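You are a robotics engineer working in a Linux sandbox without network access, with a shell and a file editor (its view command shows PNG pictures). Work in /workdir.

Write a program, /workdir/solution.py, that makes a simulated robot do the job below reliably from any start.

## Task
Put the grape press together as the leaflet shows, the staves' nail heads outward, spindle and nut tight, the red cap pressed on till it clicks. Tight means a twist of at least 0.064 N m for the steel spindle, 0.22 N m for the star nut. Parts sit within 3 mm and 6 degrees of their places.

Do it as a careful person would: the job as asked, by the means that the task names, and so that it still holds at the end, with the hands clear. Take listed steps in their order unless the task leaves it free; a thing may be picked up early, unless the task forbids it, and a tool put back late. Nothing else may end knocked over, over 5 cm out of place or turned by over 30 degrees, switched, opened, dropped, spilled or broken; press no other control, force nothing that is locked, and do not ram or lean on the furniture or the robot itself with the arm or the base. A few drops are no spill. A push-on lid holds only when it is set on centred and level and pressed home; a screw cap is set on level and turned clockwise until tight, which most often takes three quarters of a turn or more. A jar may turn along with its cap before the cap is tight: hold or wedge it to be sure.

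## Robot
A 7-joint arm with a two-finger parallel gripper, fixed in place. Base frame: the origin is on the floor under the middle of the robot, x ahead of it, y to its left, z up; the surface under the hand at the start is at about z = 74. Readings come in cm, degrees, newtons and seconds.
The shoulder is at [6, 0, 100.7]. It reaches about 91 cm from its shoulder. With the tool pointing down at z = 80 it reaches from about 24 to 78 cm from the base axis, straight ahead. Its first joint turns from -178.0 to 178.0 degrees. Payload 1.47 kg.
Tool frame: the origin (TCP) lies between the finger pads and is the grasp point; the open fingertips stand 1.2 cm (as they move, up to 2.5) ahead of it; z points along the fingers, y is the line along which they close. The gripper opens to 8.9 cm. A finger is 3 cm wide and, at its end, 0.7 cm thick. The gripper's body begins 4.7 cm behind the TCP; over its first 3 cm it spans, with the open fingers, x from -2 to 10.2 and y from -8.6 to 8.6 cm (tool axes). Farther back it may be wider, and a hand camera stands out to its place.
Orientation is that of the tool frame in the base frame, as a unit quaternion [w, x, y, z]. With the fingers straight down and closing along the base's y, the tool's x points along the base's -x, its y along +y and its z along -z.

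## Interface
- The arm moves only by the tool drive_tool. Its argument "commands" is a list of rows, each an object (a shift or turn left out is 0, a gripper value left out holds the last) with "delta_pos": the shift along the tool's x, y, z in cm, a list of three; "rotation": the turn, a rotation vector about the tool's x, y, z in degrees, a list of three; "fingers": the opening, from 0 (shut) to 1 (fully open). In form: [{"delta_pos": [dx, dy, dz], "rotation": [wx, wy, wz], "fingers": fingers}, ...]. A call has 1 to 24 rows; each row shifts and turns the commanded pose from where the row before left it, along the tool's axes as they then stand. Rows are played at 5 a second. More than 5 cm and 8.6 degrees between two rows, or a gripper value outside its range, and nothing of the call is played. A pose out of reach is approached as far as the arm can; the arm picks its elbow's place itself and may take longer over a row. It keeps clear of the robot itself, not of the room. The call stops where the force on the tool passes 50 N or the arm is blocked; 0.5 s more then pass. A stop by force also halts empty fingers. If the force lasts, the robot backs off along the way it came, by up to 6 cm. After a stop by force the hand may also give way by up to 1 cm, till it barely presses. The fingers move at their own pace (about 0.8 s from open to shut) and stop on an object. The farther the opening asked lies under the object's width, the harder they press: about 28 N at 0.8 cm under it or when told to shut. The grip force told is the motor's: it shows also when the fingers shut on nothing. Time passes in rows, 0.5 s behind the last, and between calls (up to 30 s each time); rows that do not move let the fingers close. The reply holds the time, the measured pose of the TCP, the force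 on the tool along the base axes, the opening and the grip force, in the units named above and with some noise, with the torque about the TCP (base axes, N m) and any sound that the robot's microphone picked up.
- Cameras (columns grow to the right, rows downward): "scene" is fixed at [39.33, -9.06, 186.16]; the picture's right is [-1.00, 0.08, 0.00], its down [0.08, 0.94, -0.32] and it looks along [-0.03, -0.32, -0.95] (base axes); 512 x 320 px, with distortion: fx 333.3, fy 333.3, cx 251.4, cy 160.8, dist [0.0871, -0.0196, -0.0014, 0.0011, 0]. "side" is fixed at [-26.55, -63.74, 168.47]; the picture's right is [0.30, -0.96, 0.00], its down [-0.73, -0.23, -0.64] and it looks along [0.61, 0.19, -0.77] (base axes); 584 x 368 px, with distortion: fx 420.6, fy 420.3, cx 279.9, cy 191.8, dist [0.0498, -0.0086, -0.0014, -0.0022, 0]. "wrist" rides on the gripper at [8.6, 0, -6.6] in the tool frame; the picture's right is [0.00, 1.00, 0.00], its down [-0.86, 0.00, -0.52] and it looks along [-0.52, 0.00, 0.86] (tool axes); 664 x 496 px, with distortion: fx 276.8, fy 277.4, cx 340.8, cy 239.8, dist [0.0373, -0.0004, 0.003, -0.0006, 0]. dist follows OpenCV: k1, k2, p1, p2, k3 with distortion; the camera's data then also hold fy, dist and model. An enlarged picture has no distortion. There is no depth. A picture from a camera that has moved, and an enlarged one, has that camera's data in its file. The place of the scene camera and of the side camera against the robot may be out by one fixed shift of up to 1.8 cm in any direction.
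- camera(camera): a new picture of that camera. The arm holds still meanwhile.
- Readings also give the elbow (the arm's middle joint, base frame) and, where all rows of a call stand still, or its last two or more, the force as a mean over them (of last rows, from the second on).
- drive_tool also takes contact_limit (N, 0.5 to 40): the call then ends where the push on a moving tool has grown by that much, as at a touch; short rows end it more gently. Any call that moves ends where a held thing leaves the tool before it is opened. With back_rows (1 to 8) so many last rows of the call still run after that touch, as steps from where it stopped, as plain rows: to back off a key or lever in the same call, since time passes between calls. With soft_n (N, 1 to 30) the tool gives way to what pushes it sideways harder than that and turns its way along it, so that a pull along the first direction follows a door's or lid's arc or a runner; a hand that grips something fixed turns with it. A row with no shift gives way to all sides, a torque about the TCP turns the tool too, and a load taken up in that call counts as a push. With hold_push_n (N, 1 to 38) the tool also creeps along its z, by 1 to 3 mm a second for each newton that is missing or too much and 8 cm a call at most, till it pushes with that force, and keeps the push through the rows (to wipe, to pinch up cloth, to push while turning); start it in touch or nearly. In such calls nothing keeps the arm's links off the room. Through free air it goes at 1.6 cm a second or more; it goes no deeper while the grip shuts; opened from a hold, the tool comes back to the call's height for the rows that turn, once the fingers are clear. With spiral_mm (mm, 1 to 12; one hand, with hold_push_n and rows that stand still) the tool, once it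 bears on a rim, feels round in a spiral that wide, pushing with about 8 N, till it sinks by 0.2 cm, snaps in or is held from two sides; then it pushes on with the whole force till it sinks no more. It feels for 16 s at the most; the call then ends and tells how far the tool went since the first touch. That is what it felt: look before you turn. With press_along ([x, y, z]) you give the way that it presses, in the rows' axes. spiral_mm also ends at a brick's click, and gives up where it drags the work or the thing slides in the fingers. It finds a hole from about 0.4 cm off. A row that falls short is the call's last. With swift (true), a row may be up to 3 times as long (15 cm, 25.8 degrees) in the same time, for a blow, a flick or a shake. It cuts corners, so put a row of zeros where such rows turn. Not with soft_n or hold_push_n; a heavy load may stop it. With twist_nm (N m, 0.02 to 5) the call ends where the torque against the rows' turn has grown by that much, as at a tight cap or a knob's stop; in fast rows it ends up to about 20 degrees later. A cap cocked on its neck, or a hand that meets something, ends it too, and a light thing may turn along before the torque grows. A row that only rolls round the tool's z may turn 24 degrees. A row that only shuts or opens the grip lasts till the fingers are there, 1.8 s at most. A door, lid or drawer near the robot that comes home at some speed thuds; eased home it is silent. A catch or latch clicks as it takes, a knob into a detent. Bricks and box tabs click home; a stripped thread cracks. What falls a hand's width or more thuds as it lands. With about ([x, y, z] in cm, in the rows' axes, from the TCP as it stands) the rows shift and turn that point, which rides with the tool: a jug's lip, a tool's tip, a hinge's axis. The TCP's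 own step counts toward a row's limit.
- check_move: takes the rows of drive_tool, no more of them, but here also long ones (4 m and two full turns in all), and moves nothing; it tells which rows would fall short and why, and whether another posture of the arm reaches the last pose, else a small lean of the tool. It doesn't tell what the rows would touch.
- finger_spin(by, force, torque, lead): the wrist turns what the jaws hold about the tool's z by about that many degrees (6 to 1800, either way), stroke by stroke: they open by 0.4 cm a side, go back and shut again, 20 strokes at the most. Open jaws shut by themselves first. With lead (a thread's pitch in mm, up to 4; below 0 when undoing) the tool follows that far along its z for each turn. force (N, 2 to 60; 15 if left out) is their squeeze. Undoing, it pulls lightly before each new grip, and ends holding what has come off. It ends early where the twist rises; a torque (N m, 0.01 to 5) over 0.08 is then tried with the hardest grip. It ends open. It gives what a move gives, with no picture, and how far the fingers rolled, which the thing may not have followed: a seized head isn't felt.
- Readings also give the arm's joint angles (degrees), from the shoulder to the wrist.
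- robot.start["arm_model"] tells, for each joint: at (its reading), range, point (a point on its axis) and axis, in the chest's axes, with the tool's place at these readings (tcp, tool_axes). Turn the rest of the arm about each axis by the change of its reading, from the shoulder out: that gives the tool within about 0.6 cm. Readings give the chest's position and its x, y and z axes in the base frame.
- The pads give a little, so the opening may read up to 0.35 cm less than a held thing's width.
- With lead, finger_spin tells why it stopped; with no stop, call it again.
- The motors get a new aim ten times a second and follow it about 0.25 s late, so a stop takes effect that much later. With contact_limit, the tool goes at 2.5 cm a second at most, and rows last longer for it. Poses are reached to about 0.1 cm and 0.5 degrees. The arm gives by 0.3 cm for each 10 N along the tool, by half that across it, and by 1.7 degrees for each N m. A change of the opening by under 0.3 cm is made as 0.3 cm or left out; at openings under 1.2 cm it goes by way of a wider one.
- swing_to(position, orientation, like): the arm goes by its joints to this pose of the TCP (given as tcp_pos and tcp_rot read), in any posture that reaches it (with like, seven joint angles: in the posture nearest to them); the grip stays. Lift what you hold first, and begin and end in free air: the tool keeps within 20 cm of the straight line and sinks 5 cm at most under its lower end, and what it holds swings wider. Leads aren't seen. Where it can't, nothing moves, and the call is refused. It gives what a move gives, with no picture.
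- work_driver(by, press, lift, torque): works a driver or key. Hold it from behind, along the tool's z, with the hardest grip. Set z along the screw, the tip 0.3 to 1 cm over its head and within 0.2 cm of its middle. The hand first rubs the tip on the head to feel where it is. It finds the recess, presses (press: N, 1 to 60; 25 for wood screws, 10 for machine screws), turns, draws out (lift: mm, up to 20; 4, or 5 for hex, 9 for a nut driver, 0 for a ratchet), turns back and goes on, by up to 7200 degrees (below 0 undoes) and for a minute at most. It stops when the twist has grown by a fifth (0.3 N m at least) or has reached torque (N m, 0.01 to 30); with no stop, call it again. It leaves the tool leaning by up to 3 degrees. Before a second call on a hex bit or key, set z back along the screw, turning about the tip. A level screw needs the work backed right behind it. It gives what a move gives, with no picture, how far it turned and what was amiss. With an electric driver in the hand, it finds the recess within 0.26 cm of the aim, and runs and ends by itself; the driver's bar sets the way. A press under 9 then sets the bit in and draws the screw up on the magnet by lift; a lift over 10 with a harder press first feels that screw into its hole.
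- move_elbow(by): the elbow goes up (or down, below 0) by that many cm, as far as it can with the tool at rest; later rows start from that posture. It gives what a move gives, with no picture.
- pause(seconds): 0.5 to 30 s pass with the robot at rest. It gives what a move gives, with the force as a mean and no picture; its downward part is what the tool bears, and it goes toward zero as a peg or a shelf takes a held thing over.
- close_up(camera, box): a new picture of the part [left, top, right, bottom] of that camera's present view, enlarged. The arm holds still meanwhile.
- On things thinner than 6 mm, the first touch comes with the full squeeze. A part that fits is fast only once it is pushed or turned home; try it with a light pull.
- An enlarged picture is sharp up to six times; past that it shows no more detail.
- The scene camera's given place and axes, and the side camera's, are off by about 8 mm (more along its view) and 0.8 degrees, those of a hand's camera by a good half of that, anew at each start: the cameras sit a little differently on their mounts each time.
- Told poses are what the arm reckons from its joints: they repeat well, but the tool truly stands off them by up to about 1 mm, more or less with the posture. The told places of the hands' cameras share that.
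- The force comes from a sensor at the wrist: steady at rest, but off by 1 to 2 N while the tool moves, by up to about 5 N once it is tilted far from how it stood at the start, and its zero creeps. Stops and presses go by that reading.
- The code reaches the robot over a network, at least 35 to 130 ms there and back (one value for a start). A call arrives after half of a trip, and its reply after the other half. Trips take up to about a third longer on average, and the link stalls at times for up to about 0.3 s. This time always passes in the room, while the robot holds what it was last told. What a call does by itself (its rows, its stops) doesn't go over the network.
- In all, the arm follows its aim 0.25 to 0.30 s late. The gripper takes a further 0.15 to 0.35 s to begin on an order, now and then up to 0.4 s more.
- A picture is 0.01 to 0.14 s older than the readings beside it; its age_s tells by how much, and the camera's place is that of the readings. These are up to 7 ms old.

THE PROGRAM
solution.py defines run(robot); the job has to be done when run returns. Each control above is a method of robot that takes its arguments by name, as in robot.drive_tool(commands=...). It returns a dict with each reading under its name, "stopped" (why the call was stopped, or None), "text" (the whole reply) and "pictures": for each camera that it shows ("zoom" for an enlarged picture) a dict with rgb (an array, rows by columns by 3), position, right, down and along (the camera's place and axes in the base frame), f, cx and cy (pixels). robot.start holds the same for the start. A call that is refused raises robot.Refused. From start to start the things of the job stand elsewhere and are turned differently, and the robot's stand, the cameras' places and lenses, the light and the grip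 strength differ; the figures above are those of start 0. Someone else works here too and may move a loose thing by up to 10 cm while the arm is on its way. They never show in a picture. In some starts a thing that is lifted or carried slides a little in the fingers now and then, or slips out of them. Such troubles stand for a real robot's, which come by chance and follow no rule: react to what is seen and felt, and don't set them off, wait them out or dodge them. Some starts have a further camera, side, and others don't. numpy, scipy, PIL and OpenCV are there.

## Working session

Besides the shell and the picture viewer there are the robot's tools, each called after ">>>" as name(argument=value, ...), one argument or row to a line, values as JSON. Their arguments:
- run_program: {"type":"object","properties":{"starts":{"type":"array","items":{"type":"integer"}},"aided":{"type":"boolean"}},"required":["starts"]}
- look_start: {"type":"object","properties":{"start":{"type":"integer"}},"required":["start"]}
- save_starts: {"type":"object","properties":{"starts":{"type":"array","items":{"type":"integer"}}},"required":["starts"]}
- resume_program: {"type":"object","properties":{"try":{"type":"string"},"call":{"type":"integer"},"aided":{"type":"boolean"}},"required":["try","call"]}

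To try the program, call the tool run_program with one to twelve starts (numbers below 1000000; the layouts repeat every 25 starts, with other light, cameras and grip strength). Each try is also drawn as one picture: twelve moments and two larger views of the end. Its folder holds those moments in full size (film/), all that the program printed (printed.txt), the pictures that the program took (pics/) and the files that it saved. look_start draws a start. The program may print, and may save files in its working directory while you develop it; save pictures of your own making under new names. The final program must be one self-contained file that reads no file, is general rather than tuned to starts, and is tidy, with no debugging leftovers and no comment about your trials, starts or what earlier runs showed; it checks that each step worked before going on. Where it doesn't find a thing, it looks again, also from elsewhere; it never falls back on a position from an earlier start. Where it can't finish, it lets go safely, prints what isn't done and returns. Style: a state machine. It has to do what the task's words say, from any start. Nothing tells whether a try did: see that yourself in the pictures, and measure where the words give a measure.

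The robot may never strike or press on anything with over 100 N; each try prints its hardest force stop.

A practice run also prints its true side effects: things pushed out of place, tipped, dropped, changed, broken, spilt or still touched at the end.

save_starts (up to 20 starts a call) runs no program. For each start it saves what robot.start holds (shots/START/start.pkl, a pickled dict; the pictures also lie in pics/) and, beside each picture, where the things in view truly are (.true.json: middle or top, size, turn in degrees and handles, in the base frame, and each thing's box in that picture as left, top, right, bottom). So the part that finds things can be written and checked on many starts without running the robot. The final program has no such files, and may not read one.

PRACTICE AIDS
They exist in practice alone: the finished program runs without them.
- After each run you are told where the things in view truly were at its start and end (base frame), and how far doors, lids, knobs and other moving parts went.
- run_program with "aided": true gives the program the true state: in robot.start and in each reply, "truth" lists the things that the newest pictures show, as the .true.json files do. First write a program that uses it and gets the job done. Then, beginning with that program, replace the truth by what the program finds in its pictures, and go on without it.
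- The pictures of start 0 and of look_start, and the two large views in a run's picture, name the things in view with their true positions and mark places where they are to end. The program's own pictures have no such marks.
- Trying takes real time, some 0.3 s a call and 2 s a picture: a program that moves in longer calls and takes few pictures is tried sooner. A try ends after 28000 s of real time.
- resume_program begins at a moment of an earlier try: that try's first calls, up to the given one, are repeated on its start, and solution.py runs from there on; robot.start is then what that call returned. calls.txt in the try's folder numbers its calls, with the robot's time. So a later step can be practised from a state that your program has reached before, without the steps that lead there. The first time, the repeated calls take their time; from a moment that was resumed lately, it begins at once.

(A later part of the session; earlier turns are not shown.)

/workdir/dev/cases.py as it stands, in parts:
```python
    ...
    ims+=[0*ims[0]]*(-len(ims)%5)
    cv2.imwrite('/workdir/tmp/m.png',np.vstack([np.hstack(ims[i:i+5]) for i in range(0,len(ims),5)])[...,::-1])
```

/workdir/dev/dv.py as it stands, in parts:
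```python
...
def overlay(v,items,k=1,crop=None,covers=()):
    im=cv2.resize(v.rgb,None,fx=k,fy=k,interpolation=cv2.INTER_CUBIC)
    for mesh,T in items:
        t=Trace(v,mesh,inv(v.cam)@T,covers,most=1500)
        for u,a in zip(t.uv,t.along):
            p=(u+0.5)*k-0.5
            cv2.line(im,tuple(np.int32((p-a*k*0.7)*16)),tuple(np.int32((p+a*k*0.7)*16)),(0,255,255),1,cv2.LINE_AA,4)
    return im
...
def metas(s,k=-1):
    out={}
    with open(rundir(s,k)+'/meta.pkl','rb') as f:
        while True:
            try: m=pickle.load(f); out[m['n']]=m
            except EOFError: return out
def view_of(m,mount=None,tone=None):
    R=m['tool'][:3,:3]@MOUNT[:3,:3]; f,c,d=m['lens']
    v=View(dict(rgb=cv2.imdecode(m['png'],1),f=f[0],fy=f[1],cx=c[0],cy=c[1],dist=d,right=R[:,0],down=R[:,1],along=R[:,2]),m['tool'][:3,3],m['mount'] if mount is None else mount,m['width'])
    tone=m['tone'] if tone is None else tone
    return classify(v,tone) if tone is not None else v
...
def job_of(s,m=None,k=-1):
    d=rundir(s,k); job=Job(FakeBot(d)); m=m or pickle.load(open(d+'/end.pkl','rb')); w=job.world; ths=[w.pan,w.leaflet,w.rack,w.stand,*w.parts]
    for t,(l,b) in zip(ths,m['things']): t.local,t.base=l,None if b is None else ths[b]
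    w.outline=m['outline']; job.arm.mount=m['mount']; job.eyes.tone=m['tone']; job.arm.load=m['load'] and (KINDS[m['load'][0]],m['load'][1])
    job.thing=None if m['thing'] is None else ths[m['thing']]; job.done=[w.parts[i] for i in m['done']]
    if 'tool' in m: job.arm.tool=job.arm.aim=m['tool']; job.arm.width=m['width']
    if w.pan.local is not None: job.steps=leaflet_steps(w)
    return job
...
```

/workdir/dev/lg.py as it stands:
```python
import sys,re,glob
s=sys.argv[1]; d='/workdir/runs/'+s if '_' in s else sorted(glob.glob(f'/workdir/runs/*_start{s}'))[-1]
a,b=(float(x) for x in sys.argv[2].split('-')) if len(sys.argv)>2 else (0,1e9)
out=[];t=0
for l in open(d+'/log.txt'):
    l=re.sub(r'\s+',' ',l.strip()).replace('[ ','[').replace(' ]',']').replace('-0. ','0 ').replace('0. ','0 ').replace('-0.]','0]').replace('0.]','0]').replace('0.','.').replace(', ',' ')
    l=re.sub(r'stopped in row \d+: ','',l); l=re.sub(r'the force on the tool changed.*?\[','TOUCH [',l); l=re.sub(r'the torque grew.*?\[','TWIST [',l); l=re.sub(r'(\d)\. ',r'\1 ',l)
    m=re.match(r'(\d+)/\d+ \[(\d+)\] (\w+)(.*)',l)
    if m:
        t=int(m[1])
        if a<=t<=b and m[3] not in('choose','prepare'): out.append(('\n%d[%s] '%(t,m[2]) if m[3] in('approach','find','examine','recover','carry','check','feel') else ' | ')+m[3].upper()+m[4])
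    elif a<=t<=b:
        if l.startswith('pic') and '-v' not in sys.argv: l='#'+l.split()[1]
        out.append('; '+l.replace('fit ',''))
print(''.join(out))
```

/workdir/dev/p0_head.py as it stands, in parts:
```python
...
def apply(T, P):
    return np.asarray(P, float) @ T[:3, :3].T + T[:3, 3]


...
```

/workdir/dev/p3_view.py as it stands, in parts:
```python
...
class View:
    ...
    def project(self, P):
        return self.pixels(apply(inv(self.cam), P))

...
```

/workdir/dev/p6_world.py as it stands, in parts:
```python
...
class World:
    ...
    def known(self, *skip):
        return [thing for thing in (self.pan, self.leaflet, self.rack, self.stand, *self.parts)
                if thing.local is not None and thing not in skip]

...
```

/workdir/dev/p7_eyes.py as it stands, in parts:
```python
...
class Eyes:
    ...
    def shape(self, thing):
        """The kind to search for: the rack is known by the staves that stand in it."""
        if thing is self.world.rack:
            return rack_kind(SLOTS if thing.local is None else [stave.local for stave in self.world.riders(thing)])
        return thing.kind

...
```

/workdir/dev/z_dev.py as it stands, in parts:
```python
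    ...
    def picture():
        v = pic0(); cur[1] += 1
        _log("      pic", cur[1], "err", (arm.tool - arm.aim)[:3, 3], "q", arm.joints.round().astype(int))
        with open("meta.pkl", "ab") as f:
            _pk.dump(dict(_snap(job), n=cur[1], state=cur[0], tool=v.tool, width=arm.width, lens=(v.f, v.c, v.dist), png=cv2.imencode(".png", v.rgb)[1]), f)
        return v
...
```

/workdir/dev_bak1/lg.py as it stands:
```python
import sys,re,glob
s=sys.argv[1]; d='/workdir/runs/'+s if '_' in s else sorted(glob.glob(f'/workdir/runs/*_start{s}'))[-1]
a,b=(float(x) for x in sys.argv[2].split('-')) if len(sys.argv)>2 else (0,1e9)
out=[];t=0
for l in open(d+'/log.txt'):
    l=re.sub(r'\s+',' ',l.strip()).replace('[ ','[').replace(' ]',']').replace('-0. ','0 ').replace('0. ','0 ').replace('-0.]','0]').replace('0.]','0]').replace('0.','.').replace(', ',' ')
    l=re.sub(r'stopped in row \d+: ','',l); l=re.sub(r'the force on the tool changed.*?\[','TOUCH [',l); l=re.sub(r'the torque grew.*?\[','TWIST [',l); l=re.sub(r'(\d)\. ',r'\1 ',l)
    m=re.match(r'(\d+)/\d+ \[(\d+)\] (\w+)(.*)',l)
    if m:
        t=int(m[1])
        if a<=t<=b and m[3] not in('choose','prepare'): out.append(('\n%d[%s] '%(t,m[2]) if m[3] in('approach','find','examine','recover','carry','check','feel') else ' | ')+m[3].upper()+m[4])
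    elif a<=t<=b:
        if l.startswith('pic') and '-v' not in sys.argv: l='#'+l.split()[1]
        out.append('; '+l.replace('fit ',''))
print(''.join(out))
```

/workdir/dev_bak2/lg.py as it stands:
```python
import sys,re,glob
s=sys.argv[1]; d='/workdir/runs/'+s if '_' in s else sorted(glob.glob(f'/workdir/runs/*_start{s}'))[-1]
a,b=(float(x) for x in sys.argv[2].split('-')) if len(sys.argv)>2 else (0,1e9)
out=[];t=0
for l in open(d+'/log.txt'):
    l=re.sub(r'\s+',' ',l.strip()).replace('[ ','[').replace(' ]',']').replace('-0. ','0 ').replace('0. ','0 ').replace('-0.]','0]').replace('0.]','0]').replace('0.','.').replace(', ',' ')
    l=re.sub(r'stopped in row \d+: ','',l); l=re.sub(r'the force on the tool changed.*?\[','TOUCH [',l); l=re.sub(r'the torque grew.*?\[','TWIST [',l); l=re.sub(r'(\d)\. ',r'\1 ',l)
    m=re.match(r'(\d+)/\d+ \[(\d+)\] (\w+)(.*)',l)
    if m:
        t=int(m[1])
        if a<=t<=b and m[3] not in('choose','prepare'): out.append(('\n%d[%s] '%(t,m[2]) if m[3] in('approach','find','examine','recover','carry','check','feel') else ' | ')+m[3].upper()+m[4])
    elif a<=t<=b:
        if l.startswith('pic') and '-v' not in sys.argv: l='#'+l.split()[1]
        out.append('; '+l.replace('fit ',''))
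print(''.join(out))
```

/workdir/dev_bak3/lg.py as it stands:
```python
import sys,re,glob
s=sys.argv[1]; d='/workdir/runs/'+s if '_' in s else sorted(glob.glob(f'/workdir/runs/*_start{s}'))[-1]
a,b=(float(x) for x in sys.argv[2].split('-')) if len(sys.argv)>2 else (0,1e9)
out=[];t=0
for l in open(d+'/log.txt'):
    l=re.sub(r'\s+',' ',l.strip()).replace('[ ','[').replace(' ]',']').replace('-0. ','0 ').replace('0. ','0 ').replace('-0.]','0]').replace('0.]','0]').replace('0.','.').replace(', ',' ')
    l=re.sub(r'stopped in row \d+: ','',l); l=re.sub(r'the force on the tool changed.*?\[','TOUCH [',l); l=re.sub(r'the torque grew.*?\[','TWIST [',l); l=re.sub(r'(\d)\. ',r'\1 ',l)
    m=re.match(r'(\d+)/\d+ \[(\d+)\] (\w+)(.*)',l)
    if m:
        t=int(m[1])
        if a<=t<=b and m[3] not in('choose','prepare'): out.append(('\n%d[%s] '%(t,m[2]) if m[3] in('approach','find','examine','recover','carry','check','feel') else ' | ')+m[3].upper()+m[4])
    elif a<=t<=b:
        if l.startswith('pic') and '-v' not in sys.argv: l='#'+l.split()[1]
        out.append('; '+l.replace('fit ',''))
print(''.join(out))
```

```bash
cd /workdir/dev; sed -n 84,96p dv.py; cat > sh.py <<'EOF'
"""sh.py RUN:PIC[,PIC..] ... : crops round the current thing, with its pose as known after that picture."""
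from dv import *
ims=[]; Z=int(os.environ.get('Z',1)); W,H=int(os.environ.get('W',300)),int(os.environ.get('H',240))
for a in sys.argv[1:]:
    r,ns=a.split(':'); M=metas(r)
    for n in map(int,ns.split(',')):
        m=M[n]; later=next((M[k] for k in sorted(M) if k>n and (M[k]['state']!=m['state'] or m['state']!='examine')),m)
        job=job_of(r,later if m['state']=='examine' else m); w=job.world; th=[w.pan,w.leaflet,w.rack,w.stand,*w.parts][m['thing']]
        v=view_of(m); T=th.pose if th.local is not None else v.tool@m['load'][1] if m['load'] else None
        im=overlay(v,[] if T is None else [(th.kind.mesh,T)],Z,covers=[]); c=np.array([332,248]) if T is None else np.int32(v.project(apply(T,th.kind.centre)))
        c=(c*Z).clip((W//2,H//2),(664*Z-W//2,496*Z-H//2))
        im=im[c[1]-H//2:c[1]+H//2,c[0]-W//2:c[0]+W//2].copy(); cv2.putText(im,f"{r[9:]} #{n} {m['state']}",(3,14),0,.5,(255,255,0),2); ims.append(im)
n=min(len(ims),1300//W); ims+=[0*ims[0]]*(-len(ims)%n)
cv2.imwrite('/workdir/tmp/m.png',np.vstack([np.hstack(ims[i:i+n]) for i in range(0,len(ims),n)])[...,::-1])
EOF
python lg.py 030_start101 1600-1680 | cut -c1-330; python lg.py 030_start107 930-1020| cut -c1-330;  python lg.py 030_start105 1690-1780| cut -c1-330; python lg.py 030_start100 1340-1380| cut -c1-420;  python lg.py 030_start101 1925-1985| cut -c1-420
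```

```text
    out={}
    with open(rundir(s,k)+'/meta.pkl','rb') as f:
        while True:
            try: m=pickle.load(f); out[m['n']]=m
            except EOFError: return out
def view_of(m,mount=None,tone=None):
    R=m['tool'][:3,:3]@MOUNT[:3,:3]; f,c,d=m['lens']
    v=View(dict(rgb=cv2.imdecode(m['png'],1),f=f[0],fy=f[1],cx=c[0],cy=c[1],dist=d,right=R[:,0],down=R[:,1],along=R[:,2]),m['tool'][:3,3],m['mount'] if mount is None else mount,m['width'])
    tone=m['tone'] if tone is None else tone
    return classify(v,tone) if tone is not None else v
class FakeBot:
    Refused=ValueError
    def __init__(s,d): s.start=pickle.load(open(d+'/start.pkl','rb'))

1600[9] CARRY w .79 F [.3 -.2 .3]; #147; stave r.25 s.90 [.04 0 .02] [.2 .4 0]; pan+ r.25 s.77 [-.01 .01 0] [0 0 0] | LOWER | RELEASE [.08 0 .84] F [.3 -.2 .6]
1611[9] CHECK; #148; pan+ r.25 s.73 [.02 0 -.01] [0 0 .1]; stave r.50 s.88 [-.03 .02 -.05] [-.2 -.3 -.3]
1613[10] EXAMINE; #149; #150; #151; out stave 1.40 [32.1 44.1 75.1] [-.44 .9 -.01] 1.27 [32.3 44.4 75.1] [.4 .91 -.05] | DRAG [32.11 44.1 75.13] z [.59 .8 .01]; DRAG [60 51 78 0 0 0] [-3.86 -1.04 0] to [28.24 43.06 75.13]; stop TOUCH [31.78 44.37 78.15] F [-.1 -.2 1.4] M [-.02 .0 -.03] w .0
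1658[10] EXAMINE; #152; #153; #154; out stave 1.38 [32.1 44 75.2] [-.44 .9 0] 1.25 [32.3 44.4 75.2] [-.44 -.9 0] | DRAG [32.1 43.99 75.19] z [.56 .83 0]; DRAG [60 51 78 0 0 1.] [-3.86 -1.04 0] to [28.24 42.96 75.19]; stop TOUCH [31.5 43.92 78.15] F [.1 -.3 1.0] M [.02 .01 -.03] w .0
 | RELEASE [-.02 -.07 1.02] F [-.3 0 .1]
935[8] CHECK; #78; pan+ r.25 s.75 [.02 -.02 -.01] [0 0 0]; stave r.50 s.82 [0 0 -.04] [-.1 0 -.2]
937[9] EXAMINE; #79; #80; #81; out stave 1.15 [47.6 19.6 76.6] [0 -1 0] 1.15 [47.5 20 76.6] [0 -1 0] | DRAG [47.55 19.55 76.63] z [-.12 .99 0]; DRAG [26 45 80 0 0 46.] [-6 1.39 0] to [41.55 29.95 76.63]; stop TOUCH [46.56 19.84 79.59] F [-.3 .1 .2] M [-.04 -.06 -.01] w .0; stop TOUCH [45.15 22.54 79.59] F [-.1 -.1 5.3] M [-.08 -
1001[9] EXAMINE; #82; #83; #84; out stave 1.20 [47.3 19.9 76.6] [-.05 -1 -.02] 1.15 [47.3 2.3 76.6] [.05 -1 .02] | DRAG [47.3 19.86 76.64] z [-.06 1 .02]; DRAG [26 45 80 0 0 45.] [-6 1.39 0] to [41.3 3.25 76.64]; stop TOUCH [46.3 19.76 79.57] F [-.6 .1 1.1] M [-.06 -.08 -.01] w .0; stop TOUCH [45.01 21.99 79.57] F [-.9 -.5 1.4] 

1699[10] EXAMINE; #150; #151; #152; out stave 1.01 [25.8 52.4 75.7] [-.63 -.77 -.01] 1.01 [25.9 52.5 75.7] [.64 -.77 .02] | DRAG [25.79 52.41 75.71] z [.71 .7 .01]; DRAG [70 57 79 0 0 1.] [-5 -8.66 0] to [2.79 43.75 75.71]
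1755[10] EXAMINE; #153; #154; #155; out stave 1.00 [25.8 52.3 75.8] [-.59 -.8 -.1] .98 [26.1 52.7 74.6] [0 -1 0] | DRAG [25.84 52.33 75.8] z [.73 .67 .1]; DRAG [69 56 79 20 0 0] [-5 -8.66 0] to [2.84 43.67 75.8]
 | GRASP
1348[10] CARRY w .8 F [-.7 .7 .5]; #119; stave r.25 s.67 [.08 -.03 -.11] [.3 2.1 -.2]; pan+ r.25 s.74 [-.1 .02 0] [0 0 .3] | LOWER; stop TOUCH [48.91 -39.88 91.71] F [-.2 .3 .8] M [-.19 -.17 -.1] w .8 | LOWER [-.08 -.14]; stop TOUCH [48.93 -39.89 91.71] F [-.3 .5 .9] M [-.17 -.17 -.1] w .8
1362[10] FEEL [-.06 -.14 .61] F [-.3 .5 .9]
1363[10] CARRY w .8 F [-.6 .6 .3]; #120; stave r.25 s.70 [.05 -.01 -.02] [.2 .7 -.1]; pan+ r.25 s.74 [.02 .02 0] [0 0 .1] | LOWER; stop TOUCH [49.1 -39.69 93.23] F [-.5 .7 1.0] M [-.15 -.12 -.08] w .8
1371[10] FEEL [.1 .11 2.12] F [-.5 .7 1.]
1372[10] CARRY w .8 F [-.7 .9 .2]; TROUBLE there is no free way for the arm
1372[10] RECOVER
1374[10] CARRY w .8 F [-.5 .8 .4]; text t: 1376.0 tcp_pos: [48.86 -39.69 101.69] tcp_rot: [.211 -.631 .722 .189] ft_force: [-.8 .7 .3] moment: [-.14 -.14 -.11] gripper_width: .8 grip_force: 28.1 joint angles: [-54.1 6.0 2.2 19.2 24.6 122.9 54.6] elbow: [22.61 -22.51 11.8] out of reach approached as far as th; TROUBLE the arm fell short of its aim
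1376[10] RECOVER; text t: 1376.8 tcp_pos: [48.87 -39.72 101.86] tcp_rot: [.211 -.631 .723 .187] ft_force: [-.7 .7 .2] moment: [-.14 -.13 -.11] gripper_width: .8 grip_force: 28.1 joint angles: [-54.1 59.6 2.3 19.6 24.6 122.8 54.6] elbow: [22.5 -22.49 111.0] out of reach approached as far as the; TROUBLE the arm fell short of its aim
1377[10] RECOVER; text t: 1377.6 tcp_pos: [48.86 -39.65 102.1] tcp_rot: [.211 -.631 .723 .187] ft_force: [-.6 .6 .2] moment: [-.13 -.13 -.1] gripper_width: .8 grip_force: 27.7 joint angles: [-54.1 59.3 2.3 19.8 24.6 122.8 54.7] elbow: [22.5 -22.49 111.2] out of reach approached as far as the a; TROUBLE the arm fell short of its aim
1378[10] RECOVER; text t: 1378.7 tcp_pos: [48.68 -39.66 102.34] tcp_rot: [.211 -.631 .723 .187] ft_force: [-.6 .7 .3] moment: [-.13 -.1 -.09] gripper_width: .8 grip_force: 27.7 joint angles: [-54.3 58.4 2.5 21.1 24.4 122.5 54.5] elbow: [22.4 -22.39 111.58] out of reach approached as far as the; TROUBLE the arm fell short of its aim
1379[10] RECOVER; text t: 1379.6 tcp_pos: [48.65 -39.61 102.68] tcp_rot: [.212 -.628 .725 .186] ft_force: [-1.0 .9 .1] moment: [-.16 -.16 -.12] gripper_width: .8 grip_force: 27.5 joint angles: [-54.5 58.4 2.9 2.4 24.3 122.9 55.2] elbow: [22.3 -22.4 111.59] out of reach approached as far as the; TROUBLE the arm fell short of its aim
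1380[10] RECOVER; text t: 138.5 tcp_pos: [48.56 -39.52 102.88] tcp_rot: [.212 -.628 .725 .188] ft_force: [-.7 .7 .3] moment: [-.16 -.12 -.1] gripper_width: .8 grip_force: 28.1 joint angles: [-55.1 55.7 5.3 25.1 22.1 121.0 54.9] elbow: [21.91 -22.0 112.91] out of reach approached as far as the; TROUBLE the arm fell short of its aim
1380[10] RECOVER; text t: 1381.3 tcp_pos: [48.53 -39.52 103.1] tcp_rot: [.212 -.628 .725 .187] ft_force: [-.7 .8 .5] moment: [-.18 -.12 -.11] gripper_width: .8 grip_force: 27.2 joint angles: [-55.1 55.9 5.4 24.5 22.1 121.3 55.1] elbow: [22.0 -21.98 112.8] out of reach approached as far as the; TROUBLE the arm fell short of its aim
 | GRASP
1940[11] CARRY w 2.81 F [.3 -.2 .3]; #176; stave r.25 s.59 [.22 -.01 .03] [.1 0 0]; rack+ r.25 s1.00 [-.02 -.07 -.01] [0 0 -.1] | LOWER; stop TOUCH [29.33 6.1 84.72] F [.3 -.3 .9] M [-.04 .03 -.02] w 2.81 | LOWER [.07 .11]; stop TOUCH [29.32 6.13 84.73] F [.6 -.1 .7] M [.03 .02 -.01] w 2.81
1949[11] FEEL [.06 .14 .7] F [.6 -.1 .7]
1950[11] CARRY w 2.81 F [.4 -.4 -.1]; #177; stave r.25 s.58 [-.02 -.01 -.02] [.1 -.4 .1]; rack+ r.25 s1.00 [.01 .03 -.01] [0 0 0] | LOWER; stop TOUCH [29.28 6.05 84.72] F [.4 -.5 .9] M [.02 .05 .0] w 2.81 | LOWER [.01 .04]; stop TOUCH [29.26 6.01 84.72] F [.6 .4 1.1] M [.05 .0 -.02] w 2.81
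1958[11] FEEL [-.01 0 .7] F [.6 .4 1.1]
1959[11] CARRY w 2.81 F [.4 -.2 0]; #178; stave r.25 s.59 [.03 -.01 .01] [.1 .3 .1]; rack+ r.25 s1.00 [-.02 -.01 -.01] [0 0 0] | LOWER [.12 -.06]; stop TOUCH [29.37 59.99 84.74] F [-.5 .5 1.0] M [.04 .09 -.01] w 2.81 | LOWER [.1 -.01]; stop TOUCH [29.35 59.98 84.72] F [.2 .6 .5] M [.04 .07 .01] w 2.81
1967[11] FEEL [.1 -.03 .71] F [.2 .6 .5]
1968[11] CARRY w 2.81 F [-1.2 -.5 0]; #179; stave r.25 s.57 [.08 -.02 .03] [.2 1 .1]; rack+ r.25 s.99 [.06 0 -.01] [0 0 -.1] | LOWER [-.12 .06]; stop TOUCH [29.2 6.11 84.75] F [.8 .0 1.0] M [.01 .02 .01] w 2.81 | LOWER [-.1 .14]; stop TOUCH [29.22 6.13 84.76] F [.2 .1 1.1] M [.06 .0 -.04] w 2.81
1976[11] FEEL [-.09 .15 .75] F [.2 .1 1.1]
1977[11] CARRY w 2.81 F [.3 -.5 0]; #180; stave r.25 s.65 [.13 -.01 .03] [.1 .4 .1]; rack+ r.25 s1.00 [-.01 -.02 -.01] [0 0 0] | LOWER [.06 .12]; stop TOUCH [29.37 6.09 84.75] F [.1 -.1 .9] M [-.03 .04 -.02] w 2.81 | LOWER [.12 .21]; stop TOUCH [29.37 6.15 84.76] F [-.5 .4 .9] M [.02 .12 -.01] w 2.81
1985[11] FEEL [.12 .26 .78] F [-.5 .4 .9]
```

```bash
cd /workdir/dev; W=430 H=340 Z=2 python sh.py 030_start101:149,150,176 030_start107:79,80,81 030_start105:150,151 030_start100:119; python lg.py 030_start100 1310-1349| cut -c1-420;  python lg.py 030_start101 1895-1941| cut -c1-420
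```

```text
 | GRASP
1319[9] CARRY w .8 F [-.6 .7 .4]; #116; stave r.25 s.95 [-.02 .01 0] [-.2 -.3 0]; pan+ r.25 s.72 [-.03 -.02 0] [0 0 -.1] | LOWER | RELEASE [.04 .01 .96] F [-.9 .2 .8]
1332[9] CHECK; #117; pan+ r.25 s.70 [.06 -.02 0] [0 0 0]; stave r.50 s.87 [-.02 -.01 .13] [-.1 -.2 0]
1334[10] APPROACH stave w.8 o2.4 take [-22 74 85 12 28 113.] leave [-43 58 91 -17 25 55.] -> pan; #118; rack+ r.25 s.94 [-.12 .02 0] [0 0 0]; stave r.25 s.85 [-.01 -.02 0] [-.1 -.2 -.4] | GRASP
1348[10] CARRY w .8 F [-.7 .7 .5]; #119; stave r.25 s.67 [.08 -.03 -.11] [.3 2.1 -.2]; pan+ r.25 s.74 [-.1 .02 0] [0 0 .3]
 | RELEASE [-.03 0 .99] F [.2 -.4 .5]
1896[10] CHECK; #171; pan+ r.25 s.73 [.01 .02 -.01] [0 0 0]; stave r.50 s.80 [.01 .02 -.01] [-.2 .2 .3]
1898[11] EXAMINE; #172; #173; #174; out stave 1.33 [3.2 72.8 79.] [0 .21 -.98] 1.06 [3.2 72.8 79.1] [-.01 -.32 -.95]
1914[11] APPROACH stave w2.8 o4.4 take [72 77 84 17 -3 9.] leave [69 65 84 30 -3 6.] -> rack; #175; stave r.25 s.82 [.02 .01 0] [0 0 -.1] | GRASP
1940[11] CARRY w 2.81 F [.3 -.2 .3]; #176; stave r.25 s.59 [.22 -.01 .03] [.1 0 0]; rack+ r.25 s1.00 [-.02 -.07 -.01] [0 0 -.1]
```

View /workdir/tmp/m.png

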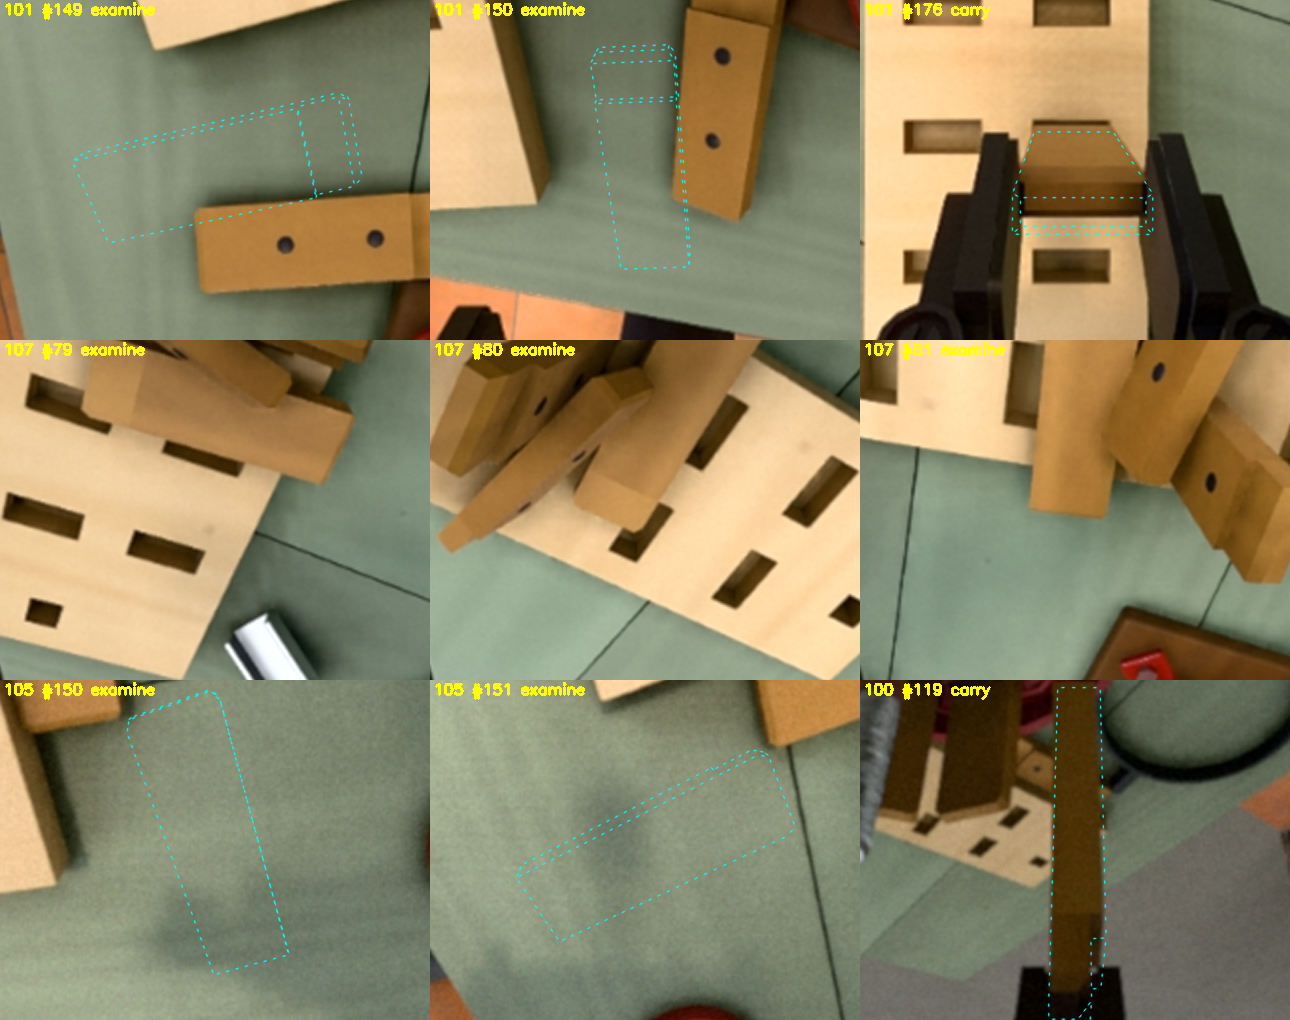

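```bash
cd /workdir/dev; python lg.py 030_start100 728-1000| cut -c1-250;  python lg.py 030_start105 636-836| cut -c1-250; python lg.py 030_start105 2090-2330| cut -c1-250; cat p4_search.py | sed -n 1,175p
```

```text
 | INJECT; INJECT stave [-2.8 -1.5 6.6]; TROUBLE injected | TRACE_DROP; #60; #61; rack+ r.25 s.79 [.07 -.02 0] [0 0 .1]; stave r.50 s.36 [.07 .06 -.14] [-.7 .8 -.2]; colour .27; colour .24
747[8] EXAMINE; #62; #63; #64; out stave .73 [69.4 -26 77.6] [-1 -.09 -.01] .71 [63.6 -29.6 79.9] [.11 -.02 .99]
759[8] FIND; #65; #66; stave r.70 s.65 [-.44 -.12 0] [0 0 -3.3]; stave r.70 s.66 [-.48 -.18 0] [0 0 -3.2]; stave r.70 s.57 [-.44 -.29 0] [0 0 .5]; stave r.70 s.64 [-.21 .07 0] [0 0 -3.1]; stave r.70 s.34 [-.39 -.1 0] [0 0 0]; stave r.70 s.35 [-.18 -.
787[8] EXAMINE; #67; #68; #69; out stave .73 [61.5 -3.6 79.2] [.11 -.31 .95] .68 [62 -30 79.6] [.61 -.34 .72]
804[8] FIND; #70; #71; stave r.70 s.19 [.1 .06 0] [0 0 -.2]; stave r.70 s.22 [.1 -.1 0] [0 0 -.7]; stave r.70 s.19 [.21 .11 0] [0 0 .4]; stave r.70 s.23 [.19 .01 0] [0 0 .8]; stave r.70 s.25 [.2 .12 0] [0 0 .6]; stave r.70 s.19 [.26 .12 0] [0 0 1.5];
836[8] EXAMINE; #72; #73; #74; out stave .76 [53.4 -20 75.5] [-.1 -.99 0] .72 [61.5 -27.2 79.5] [.09 -.37 .92]
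870[8] FIND; #75; #76; stave r.70 s.62 [-.02 .05 0] [0 0 .9]; stave r.70 s.58 [-.31 -.35 0] [0 0 .9]; stave r.70 s.62 [.16 .07 0] [0 0 .9]; stave r.70 s.54 [.23 .21 0] [0 0 -3.2]; stave r.70 s.55 [.13 .11 0] [0 0 .8]; stave r.70 s.58 [-.28 -.36 0] [0
898[8] EXAMINE; #77; #78; #79; out stave .73 [61.8 -19.6 77.4] [-1 0 0] .71 [62.1 -19.4 77.4] [-.99 -.13 .01]
915[8] FIND; #80; #81; stave r.70 s.48 [.15 .24 0] [0 0 .3]; stave r.70 s.19 [.13 .13 0] [0 0 .3]; stave r.70 s.46 [-.02 .14 0] [0 0 -.7]; stave r.70 s.44 [.05 .1 0] [0 0 -.7]; stave r.70 s.39 [.04 .15 0] [0 0 .9]; stave r.70 s.38 [-.06 0 0] [0 0 -2.
940[8] EXAMINE; #82; #83; #84; out stave 1.24 [61.4 -3.4 76.5] [-.09 -.97 -.21] 1.17 [61.9 -29.9 76.6] [.11 -.98 .16]
956[8] APPROACH stave w2.8 o4.4 take [-26 64 79 0 13 -69.] leave [1 62 77 0 0 -89.] -> table89; #85; stave r.25 s.89 [.02 -.04 0] [0 -.1 -.1] | GRASP
 | INJECT; INJECT stave [8.8 -5.6 16.2]; TROUBLE injected | TRACE_DROP; #48; #49; pan+ r.25 s.71 [-.04 -.03 .01] [0 0 .1]; stave r.50 s.47 [.01 -.02 .16] [.2 .2 .1]; colour .03; colour .02
658[5] FIND; #50; #51; stave r.70 s.49 [.06 .25 0] [0 0 -.4]; stave r.70 s.26 [-.19 -.25 0] [0 0 .6]; stave r.70 s.43 [-.31 -.21 0] [0 0 -.3]; stave r.70 s.41 [.21 -.09 0] [0 0 -.1]; stave r.70 s.39 [-.02 -.08 0] [0 0 2.1]; stave r.70 s.37 [.09 0 0] 
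668[5] EXAMINE; #52; #53; #54; out stave .79 [36.5 63.7 75.9] [.97 .24 -.01] .76 [36.1 63.4 75.6] [.9 -.44 .02]
683[5] FIND; #55; #56; stave r.70 s.43 [-.24 .05 0] [0 0 -.3]; stave r.70 s.36 [-.07 .09 0] [0 0 -2.]; stave r.70 s.34 [.17 .06 0] [0 0 -.1]; stave r.70 s.38 [.11 -.13 0] [0 0 -.3]; stave r.70 s.65 [.04 -.13 0] [0 0 -1.7]; stave r.70 s.46 [.09 .01 0]
716[5] EXAMINE; #57; #58; #59; out stave .73 [43.3 61.1 76.4] [-1 0 0] .72 [42.9 61.4 76.4] [-1 0 0]
735[5] FIND; #60; #61; stave r.70 s.48 [.15 .06 0] [0 0 .5]; stave r.70 s.39 [.09 -.17 0] [0 0 2.9]; stave r.70 s.40 [.02 .11 0] [0 0 -1.4]; stave r.70 s.48 [.47 -.24 0] [0 0 -.9]; stave r.70 s.48 [.05 -.03 0] [0 0 -1.7]; stave r.70 s.58 [-.37 -.28 0
764[5] EXAMINE; #62; #63; #64; out stave .70 [31.1 57.1 77.7] [.8 .4 .45] .70 [3.5 55.4 79.5] [-.42 -.41 .81]
783[5] FIND; #65; #66; stave r.70 s.37 [-.05 .05 0] [0 0 -.5]; stave r.70 s.35 [-.12 .01 0] [0 0 .5]; stave r.70 s.32 [-.07 .06 0] [0 0 -1.5]; stave r.70 s.32 [-.11 .12 0] [0 0 -.2]; stave r.70 s.44 [-.04 .1 0] [0 0 -1.6]; stave r.70 s.70 [-.15 -.12 
816[5] EXAMINE; #67; #68; #69; out stave .90 [31.9 58.1 75.3] [.34 -.94 -.02] .88 [31.2 57.4 75.3] [-.33 -.94 .01]; TROUBLE there is no way to grip the stave yet
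834[5] RECOVER

2096[10] APPROACH stave w2.8 o4.4 take [70 47 77 0 0 17.] leave [35 46 77 0 0 -115.] -> table89; #174; stave r.25 s.81 [.03 -.02 0] [.4 -.3 .2] | GRASP
2135[10] CARRY w 2.8 F [-.3 .6 -.1]; #175; stave r.25 s.87 [0 .02 .02] [.1 .7 .3] | LOWER; stop TOUCH [43.82 26.1 76.75] F [-.1 .7 .5] M [-.11 .03 .02] w 2.8 | RELEASE [.01 .03 .1] F [-.1 .7 .5]
2146[10] CHECK
2148[10] EXAMINE; #176; #177; #178; out stave 1.29 [43.5 26.2 74.7] [.04 -1 0] 1.27 [43.9 26 74.7] [-.04 -1 0]
2162[10] APPROACH stave w2.8 o4.4 take [32 47 77 -21 34 -118.] leave [33 48 81 -2 -50 -87.] -> table0; #179; stave r.25 s.97 [.09 .03 0] [-.2 -.3 0] | GRASP
2200[10] CARRY w 2.8 F [.4 .9 -1.]; #180; stave r.25 s.76 [-.05 .01 .03] [-.2 -1 .2] | LOWER; stop TOUCH [46.72 26.14 81.19] F [-.8 -.1 .1] M [-.06 -.09 -.02] w 2.8 | RELEASE [-.03 -.02 .08] F [-.8 -.1 .1]
2210[10] CHECK
2211[10] EXAMINE; #181; #182; #183; out stave 1.16 [49.6 22.1 76.8] [-.06 -.8 .6] 1.09 [49.5 22.3 76.6] [.01 -.82 -.58]
2225[10] APPROACH stave w2.8 o4.4 take [29 49 78 -2 -37 87.] leave [35 46 77 0 0 65.] -> table89; #184; stave r.25 s.86 [-.04 .01 0] [-.1 -.5 -.5] | GRASP
2264[10] CARRY w 2.8 F [-.7 .5 -.3]; #185; stave r.25 s.63 [.04 .01 -.03] [.1 .9 -.2] | LOWER; stop TOUCH [43.84 26.05 76.94] F [-.3 .7 .1] M [-.12 -.02 .02] w 2.8 | RELEASE [.02 -.06 .32] F [-.3 .7 .1]
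2271[10] CHECK
2273[10] EXAMINE; #186; #187; #188; out stave 1.25 [43.6 26.1 74.6] [.05 -1 0] 1.21 [44 25.9 74.6] [0 -1 0]; GAVE UP stave
2287[10] EXAMINE; #189; #190; #191; out stave 1.02 [94 2.4 74.6] [0 -1 0] .99 [93.9 2.3 74.6] [0 -1 0] | DRAG [93.99 2.38 74.57] z [.71 .71 0]; TROUBLE there is no way to get at the stave
2313[10] RECOVER
2327[10] EXAMINE; #192; #193; #194; out stave .93 [95.1 4.8 75.4] [1 0 0] .92 [93.5 3.2 75.4] [-1 0 0]
# ---------------------------------------------------------------- finding things by colour and outline

MARKS = np.array([(9, 0, 8), (-9, 0, 8), (0, 9, 8), (0, -9, 8), (0, 0, 0)])
WIDE = (0.7, 0.5, 0.35, 0.25, 0.15, 0.1)
FINE = (0.25, 0.15, 0.1, 0.07)


def ramp(x, a, b):
    return np.clip((x - a) / (b - a), 0, 1)


def log_colours(view):
    return np.log(cv2.GaussianBlur(view.rgb.astype(np.float32), (0, 0), 1.0) + 8)


def table_tone(views):
    """The table's colour under this light: the greenest large part of the pictures."""
    L = np.vstack([log_colours(view)[20:300:2, ::2].reshape(-1, 3) for view in views])
    green = L @ (-0.5, 1, -0.5)
    return np.median(L[green > np.percentile(green, 65)], 0).astype(np.float32)


def classify(view, tone):
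    """How much each pixel looks like each material, and which pixels the hand leaves free."""
    r, g, b = np.moveaxis(log_colours(view) - tone, 2, 0)
    u, v, light = r - g, b - g, (r + g + b) / 3
    warm, cool = u - 0.1, v - 0.12
    green = ramp(u + v, 0.15, 0.07) * ramp(u, 0.2, 0.1) * ramp(u, -0.28, -0.16) * ramp(light, -1.3, -0.9)
    neutral = ramp(np.hypot(warm, cool), 0.26, 0.16) * ramp(u + v, 0.07, 0.15)
    wood = ramp(u, 0.08, 0.16) * ramp(u, 1.0, 0.75) * ramp(-cool - 0.55 * warm, 0.0, 0.1)
    dark = ramp(light, -0.45, -0.85) * ramp(np.hypot(warm, cool), 0.6, 0.4) * (1 - 0.6 * green)
    free = 1 - cv2.dilate(view.silhouette(view.hand, view.tool), np.ones((7, 7), np.uint8))
    view.colours = {
        "table": green, "grey": neutral * ramp(light, -1.3, -0.9), "white": neutral * ramp(light, -0.15, 0.15),
        "paper": neutral * ramp(light, -0.45, -0.15), "wood": wood, "oak": wood * ramp(r - b, 0.55, 0.85),
        "red": np.maximum(ramp(warm, 0.06, 0.2) * ramp(-cool - 0.55 * warm, 0.03, -0.05), ramp(u, 0.8, 1.0)),
        "black": np.maximum(dark, neutral * ramp(light, -0.15, -0.45)),
        "blue": ramp(cool - warm, 0.2, 0.4) * ramp(v, 0.15, 0.3), "free": free.astype(np.float32)}
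    return view


def plane_grid(middle, half, scale, z):
    steps = np.arange(-half, half + 1) / scale
    x, y = np.meshgrid(middle[0] + steps, middle[1] + steps)
    return np.dstack([x, y, np.full_like(x, z)])


def table_outline(views):
    """The corners of the green table top, as far as the pictures show it."""
    grid = plane_grid(np.mean([view.cam[:2, 3] for view in views], 0), 80, 1.0, TABLE)
    green = np.max([view.sample(view.colours["table"], uv) * view.inside(uv)
                    for view in views for uv in [view.project(grid)]], 0) > 0.6
    labels, count = ndimage.label(ndimage.binary_opening(green, iterations=2))
    if not count:
        return None
    sizes = ndimage.sum(green, labels, range(1, count + 1))
    keep = np.isin(labels, 1 + np.nonzero(sizes > 0.1 * sizes.max())[0])
    return cv2.convexHull(grid[keep, :2].astype(np.float32))


def find_leaflet(views, pan):
    """The pose of the leaflet that stands behind the press, from the line where it meets the table."""
    x, y = np.meshgrid(np.arange(-50, 51) / 2, np.arange(-6, 7) / 2)
    paper = (np.abs(x) < 21.5) & (y > 0)
    kernel = (paper / paper.sum() - ~paper / (~paper).sum()).astype(np.float32)
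    grid, best = plane_grid((0, 0), 110, 2.0, 0.3)[50:-50], (0.5, None)
    for yaw in range(-40, 41, 2):
        frame = pan @ flat(10, 22, 0, yaw)
        total, count = np.zeros((2, *grid.shape[:2]), np.float32)
        for view in views:
            uv = view.project(apply(frame, grid))
            seen = view.sample(view.colours["free"], uv) * view.inside(uv)
            total += seen * view.sample(view.colours["paper"] - view.colours["table"], uv)
            count += seen
        score = cv2.filter2D(total / np.maximum(count, 1), -1, kernel, borderType=cv2.BORDER_CONSTANT)
        if score.max() > best[0]:
            best = score.max(), frame @ shift(*grid.reshape(-1, 3)[score.argmax(), :2])
    return best[1]


class Search:
    """Looks for one kind of thing in pictures by matching its silhouette to the pixels of its colour.

    Things in `known`, as (kind, pose), are blanked out; of the pan and the rack, only what shows that colour.
    """

    def __init__(self, kind, views, known=()):
        self.kind, self.views = kind, views
        self.scale = float(np.clip(28 / kind.radius, 1.5, 7))
        self.free = []
        for view in views:
            taken = np.zeros((view.h, view.w), np.uint8)
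            for other, T in sorted(known, key=lambda entry: entry[0] in (PAN, RACK)):
                nearer = taken.copy()
                for _, mesh in other.skins[::-1]:
                    skin = view.silhouette(mesh, T) > nearer
                    nearer |= skin
                    if other not in (PAN, RACK) or view.colours[kind.colour][skin].sum() > 0.4 * skin.sum():
                        taken |= skin
            self.free.append(view.colours["free"] * (cv2.dilate(taken, np.ones((5, 5), np.uint8)) == 0))

    def seeds(self, height):
        """Middles of patches of the thing's colour on a level, strongest first."""
        found = []
        for view, free in zip(self.views, self.free):
            small = cv2.resize(view.colours[self.kind.colour] * free, None, fx=0.25, fy=0.25,
                               interpolation=cv2.INTER_AREA)
            size = 0.1 * min(self.kind.radius, 12) * view.f[0] / (view.cam[2, 3] - height)
            blurred = cv2.GaussianBlur(small, (0, 0), max(size, 0.8))
            rows, cols = np.nonzero((blurred == ndimage.maximum_filter(blurred, 5)) & (blurred > 0.05))
            if len(rows):
                found += zip(blurred[rows, cols], view.on_level(np.c_[cols, rows] * 4 + 1.5, height))
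        seeds = []
        for _, p in sorted(found, key=lambda f: -f[0]):
            if all(np.linalg.norm(p - q) > 0.5 * self.kind.radius + 0.5 for q in seeds):
                seeds.append(p)
        return seeds

    def best_views(self, middle):
        """The three pictures, with their free pixels, that show a place best."""
        patch = plane_grid(middle, 4, 4 / self.kind.radius, middle[2])

        def merit(pair):
            uv = pair[0].project(patch)
            shown = (pair[0].sample(pair[1], uv) * pair[0].inside(uv)).mean()
            return shown ** 2 / np.linalg.norm(pair[0].cam[:3, 3] - middle)

        return sorted(zip(self.views, self.free), key=merit)[-3:]

    def match(self, poses, window):
        """For poses with a common middle: the score of each at its best level shift, and the shifted pose."""
        middle, scale = apply(poses[0], self.kind.centre), self.scale
        half, slack = int((1.5 * self.kind.radius + 1) * scale), int(window * scale)
        grid = plane_grid(middle, half + slack, scale, middle[2])
        band = cv2.getStructuringElement(cv2.MORPH_ELLIPSE, (11, 11))
        gain, seen = np.zeros((2, len(poses), 2 * slack + 1, 2 * slack + 1), np.float32)
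        for view, free in self.best_views(middle):
            uv, eye = view.project(grid), view.cam[:3, 3]
            visible = view.sample(free, uv) * view.inside(uv)
            evidence = [view.sample(view.colours[colour], uv) * visible for colour, _ in self.kind.skins]
            for k, T in enumerate(poses):
                covered = np.zeros((2 * half + 1,) * 2, np.uint8)
                for (_, mesh), plane in zip(self.kind.skins[::-1], evidence[::-1]):
                    rays = apply(T, mesh.V) - eye
                    P = eye + rays * (middle[2] - eye[2]) / np.minimum(rays[:, 2:], -1)
                    mask = fill((P - middle)[:, :2] * scale + half, mesh, apply(inv(T), eye), covered.shape) > covered
                    covered |= mask
                    ring = cv2.dilate(mask.astype(np.uint8), band) > covered
                    kernel = (mask / max(mask.sum(), 1) - ring / max(ring.sum(), 1)).astype(np.float32)
                    gain[k] += cv2.matchTemplate(plane, kernel, cv2.TM_CCORR)
                    seen[k] += cv2.matchTemplate(visible, np.maximum(kernel, 0), cv2.TM_CCORR)
        scores = gain / np.maximum(seen, 0.8 * len(self.kind.skins))
        found = []
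        for T, score in zip(poses, scores):
            row, col = np.unravel_index(score.argmax(), score.shape)
            found.append((float(score.max()), shift((col - slack) / scale, (row - slack) / scale) @ T))
        return found

    def around(self, place, rests, window):
        """The best ways of lying near a place on a level, best first, as (score, pose)."""
        found = []
        for rest in rests:
            spins = [0] if self.kind.round and tilt_of(rest) % 179 < 1 else range(0, 360, 12)
            tried = sorted(self.match([flat(*place, a) @ rest for a in spins], window), key=lambda f: -f[0])
            for score, T in tried[:1] + [f for f in tried if self.kind.offset(f[1], tried[0][1])[1] > 60][:1]:
                middle = apply(T, self.kind.centre)
                near = [shift(*middle) @ turn(z=a) @ shift(*-middle) @ T for a in ((-8, -4, 0, 4, 8) if spins != [0] else (0,))]
                found.append(max(self.match(near, 0.15 * self.kind.radius + 0.3), key=lambda f: f[0]))
        return sorted(found, key=lambda f: -f[0])

    def hull(self, place, half, cell, ground):
        """A block of cells about a place: near 1 where all pictures show the thing's colour, -1 under the ground points."""
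        corner, size = np.array([place[0] - half, place[1] - half, TABLE - 3 * cell]), int(2 * half / cell) + 1
        ground = ground[(np.abs(ground - place)[:, :2] < half).all(1)]
        heights = np.full((size, size), TABLE)
```

```bash
cd /workdir/dev; cat > pv.py <<'EOF'
"""pv.py RUN:PIC,.. : whole pictures, half size unless S is set, with all known staves/parts drawn if O=1."""
from dv import *
ims=[]; S=float(os.environ.get('S',.62))
for a in sys.argv[1:]:
    r,ns=a.split(':'); M=metas(r)
    for n in map(int,ns.split(',')):
        m=M[n]; v=view_of(m); w=job_of(r,m).world
        im=overlay(v,[(t.kind.mesh,t.pose) for t in w.known(w.leaflet,w.pan)] if os.environ.get('O') else [],1,covers=[])
        im=cv2.resize(im,None,fx=S,fy=S,interpolation=cv2.INTER_AREA); cv2.putText(im,f"{r[9:]} #{n} {m['state']}",(3,14),0,.5,(255,255,0),2); ims.append(im)
n=min(len(ims),1340//ims[0].shape[1]); ims+=[0*ims[0]]*(-len(ims)%n)
cv2.imwrite('/workdir/tmp/m.png',np.vstack([np.hstack(ims[i:i+n]) for i in range(0,len(ims),n)])[...,::-1])
EOF
O=1 python pv.py 030_start100:62,63,83 030_start105:50,51,68,150,189,195; sed -n 175,300p p4_search.py
```

```text
        heights = np.full((size, size), TABLE)
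        np.maximum.at(heights, tuple(np.int32((ground - corner)[:, :2] / cell).T), ground[:, 2])
        heights = ndimage.grey_erosion(ndimage.grey_closing(heights, 3), 3).reshape(-1, 1)
        layers = int((heights.max() - TABLE + 2 * self.kind.radius) / cell) + 4
        P = corner + cell * (np.moveaxis(np.indices((size, size, layers)), 0, -1).reshape(size * size, layers, 3) + 0.5)
        evidence = []
        for view, free in self.best_views(place):
            uv = view.project(P)
            colour = cv2.dilate(view.colours[self.kind.colour], np.ones((3, 3), np.uint8))
            shown = colour * free + (0.5 + 0.3 * colour) * (1 - free)
            evidence.append(np.where(view.inside(uv), view.sample(shown, uv), 0.5))
        cells = np.where(P[..., 2] < heights - 0.3, -1, np.mean(evidence, 0) ** 2)
        return np.pad(cells.reshape(size, size, layers), 1), corner - cell

    def anyhow(self, place, window, ground, count):
        """Different poses at any slant near a place that keep best within the hull, found by trial and improvement."""
        kind, random = self.kind, np.random.default_rng(0)
        cell = (kind.radius + window) / 36
        hull, corner = self.hull(place, kind.radius + window, cell, ground)
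        dots = kind.dots[random.permutation(len(kind.dots))[:100]] - kind.centre

        def score(spins, middles):
            cells = np.int32((dots @ spins.inv().as_matrix() + middles[:, None] - corner) / cell)
            return hull[tuple(np.moveaxis(cells.clip(0, np.array(hull.shape) - 1), -1, 0))].mean(1)

        odds = np.maximum(hull, 0).ravel() ** 4 + 1e-12
        starts = np.unravel_index(random.choice(hull.size, 6000, p=odds / odds.sum()), hull.shape)
        spins = Rotation.from_quat(random.normal(size=(6000, 4)))
        middles = corner + cell * np.transpose(starts) - spins.apply(random.choice(dots, 6000))
        scores = score(spins, middles)
        for number, step in zip(np.geomspace(1200, 150, 120).astype(int), np.geomspace(0.3, 0.025, 120)):
            best = np.argsort(-scores)[:number]
            spins, middles, scores = spins[best], middles[best], scores[best]
            turned = Rotation.from_rotvec(random.normal(0, step, (number, 3))) * spins
            shifted = middles + random.normal(0, 0.4 * step * kind.radius, (number, 3))
            tried = score(turned, shifted)
            better = tried > scores
            spins = Rotation.from_quat(np.where(better[:, None], turned.as_quat(), spins.as_quat()))
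            middles[better], scores[better] = shifted[better], tried[better]
        poses = [pose(middle, spin) @ shift(*-kind.centre) for middle, spin in zip(middles, spins.as_matrix())]
        return leaders(kind, zip(scores, poses), count)


def leaders(kind, rated, count):
    """Of (merit, pose) pairs, the best poses that differ clearly from each other."""
    poses = []
    for _, T in sorted(rated, key=lambda f: -f[0]):
        if len(poses) < count and all(gap > 1.0 or angle > 20 for gap, angle, _ in (kind.offset(T, U) for U in poses)):
            poses.append(T)
    return poses


def fit_pose(mesh, T, views, sigma, reaches, covers=(), frame=None):
    """Refines a pose by the edges in the pictures. Covers, as (mesh, pose), may hide some of them.

    Sigma is in the axes of `frame`, or in the base axes about the thing's middle.
    Returns the pose and the share of its edges that the pictures bear out.
    """
    frame = shift(*apply(T, mesh.centre())) if frame is None else frame
    local = inv(frame) @ T
    eyes = [inv(view.cam) for view in views]
    hiding = [[(other, eye @ U) for other, U in [(view.hand, view.tool), *covers]] for view, eye in zip(views, eyes)]
    x, shares, _ = fit_edges(sigma, lambda y: [(view, mesh, eye @ frame @ nudge(y) @ local, hidden)
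                                               for view, eye, hidden in zip(views, eyes, hiding)], reaches)
    return frame @ nudge(x) @ local, float(np.mean(sorted(shares)[len(shares) // 2:]))


def in_sight(P, view, covers):
    """Those of the points that lie in a picture and are not hidden."""
    P = P[view.inside(view.project(P))]
    for other, U in [(view.hand, view.tool), *covers]:
        P = P[~other.hides(apply(inv(U), view.cam[:3, 3]), apply(inv(U), P))]
    return P


def colour_share(kind, T, view, covers=()):
    """How much of the thing's visible surface has its colour in a picture."""
    P = in_sight(apply(T, kind.dots[::len(kind.dots) // 400 + 1]), view, covers)
    return float(view.sample(view.colours[kind.colour], view.project(P)[None]).mean()) if len(P) > 5 else 0.0


def nail_score(kind, T, views, covers):
    """From -1 to 1: whether the pictures show nail heads where a thing in this pose turns them to the camera."""
    scores = []
    for view in views if kind.nails else ():
        for p in in_sight(apply(T, kind.nails), view, covers):
            if unit(p - view.cam[:3, 3]) @ T[:3, 1] > 0.3:
                head, wood = (view.sample(view.soft, view.project(p + circle(r, 8) @ T[:3, (0, 2)].T)[None])[0] for r in (0.1, 0.5))
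                scores.append(2 * ramp(np.linalg.norm(np.median(head, 0) - np.median(wood, 0)), 12, 35) - 1)
    return sum(scores) / max(len(scores), 2)


def thread_score(kind, T, views, covers):
    """From -1 to 1: whether the spindle is darker where this pose has its long thread than at its other end."""
    scores = []
    for view in views if kind is SPINDLE else ():
        ends = [in_sight(apply(T, [(0, 0, z) for z in np.arange(low, low + 3.5, 0.25)]), view, covers) for low in (1.5, 10.5)]
        if min(map(len, ends)) > 3 and abs(unit(ends[0][0] - view.cam[:3, 3]) @ T[:3, 2]) < 0.85:
            shank, thread = (view.sample(view.rgb, view.project(P)[None]).mean() + 1 for P in ends)
            scores.append(np.clip(4 * np.log(shank / thread), -1, 1))
    return sum(scores) / max(len(scores), 2)


def calibrate(views, pan):
    """The wrist camera's pose on the hand, and the pan's pose, from pictures of the pan."""
    sightings = []
    for view in views:
        start = Search(PAN, [view]).match([pan], 2.5)[0][1]
        ray = unit(apply(start, (0, 0, 7)) - view.cam[:3, 3])
        T, share = max((fit_pose(PAN.mesh, shift(*ray * d) @ start, [view], (1, 1, 1, 0.7, 0.7, 2), WIDE)
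                        for d in (-1.4, -0.7, 0, 0.7, 1.4)), key=lambda f: f[1])
        if share > 0.62:
            sightings.append((view.tool, apply(inv(view.cam) @ T, MARKS)))

    if len(sightings) < 4:
        return None

    def errors(x):
        marks = apply(pan @ flat(x[6], x[7], 0, x[8]), MARKS)
        gaps = [apply(tool @ MOUNT @ nudge(x), seen) - marks for tool, seen in sightings]
        return np.r_[np.ravel(gaps) / 0.08, x[:6] / 0.5]

    x = least_squares(errors, np.zeros(9), loss="soft_l1").x
    return MOUNT @ nudge(x), pan @ flat(x[6], x[7], 0, x[8])
```

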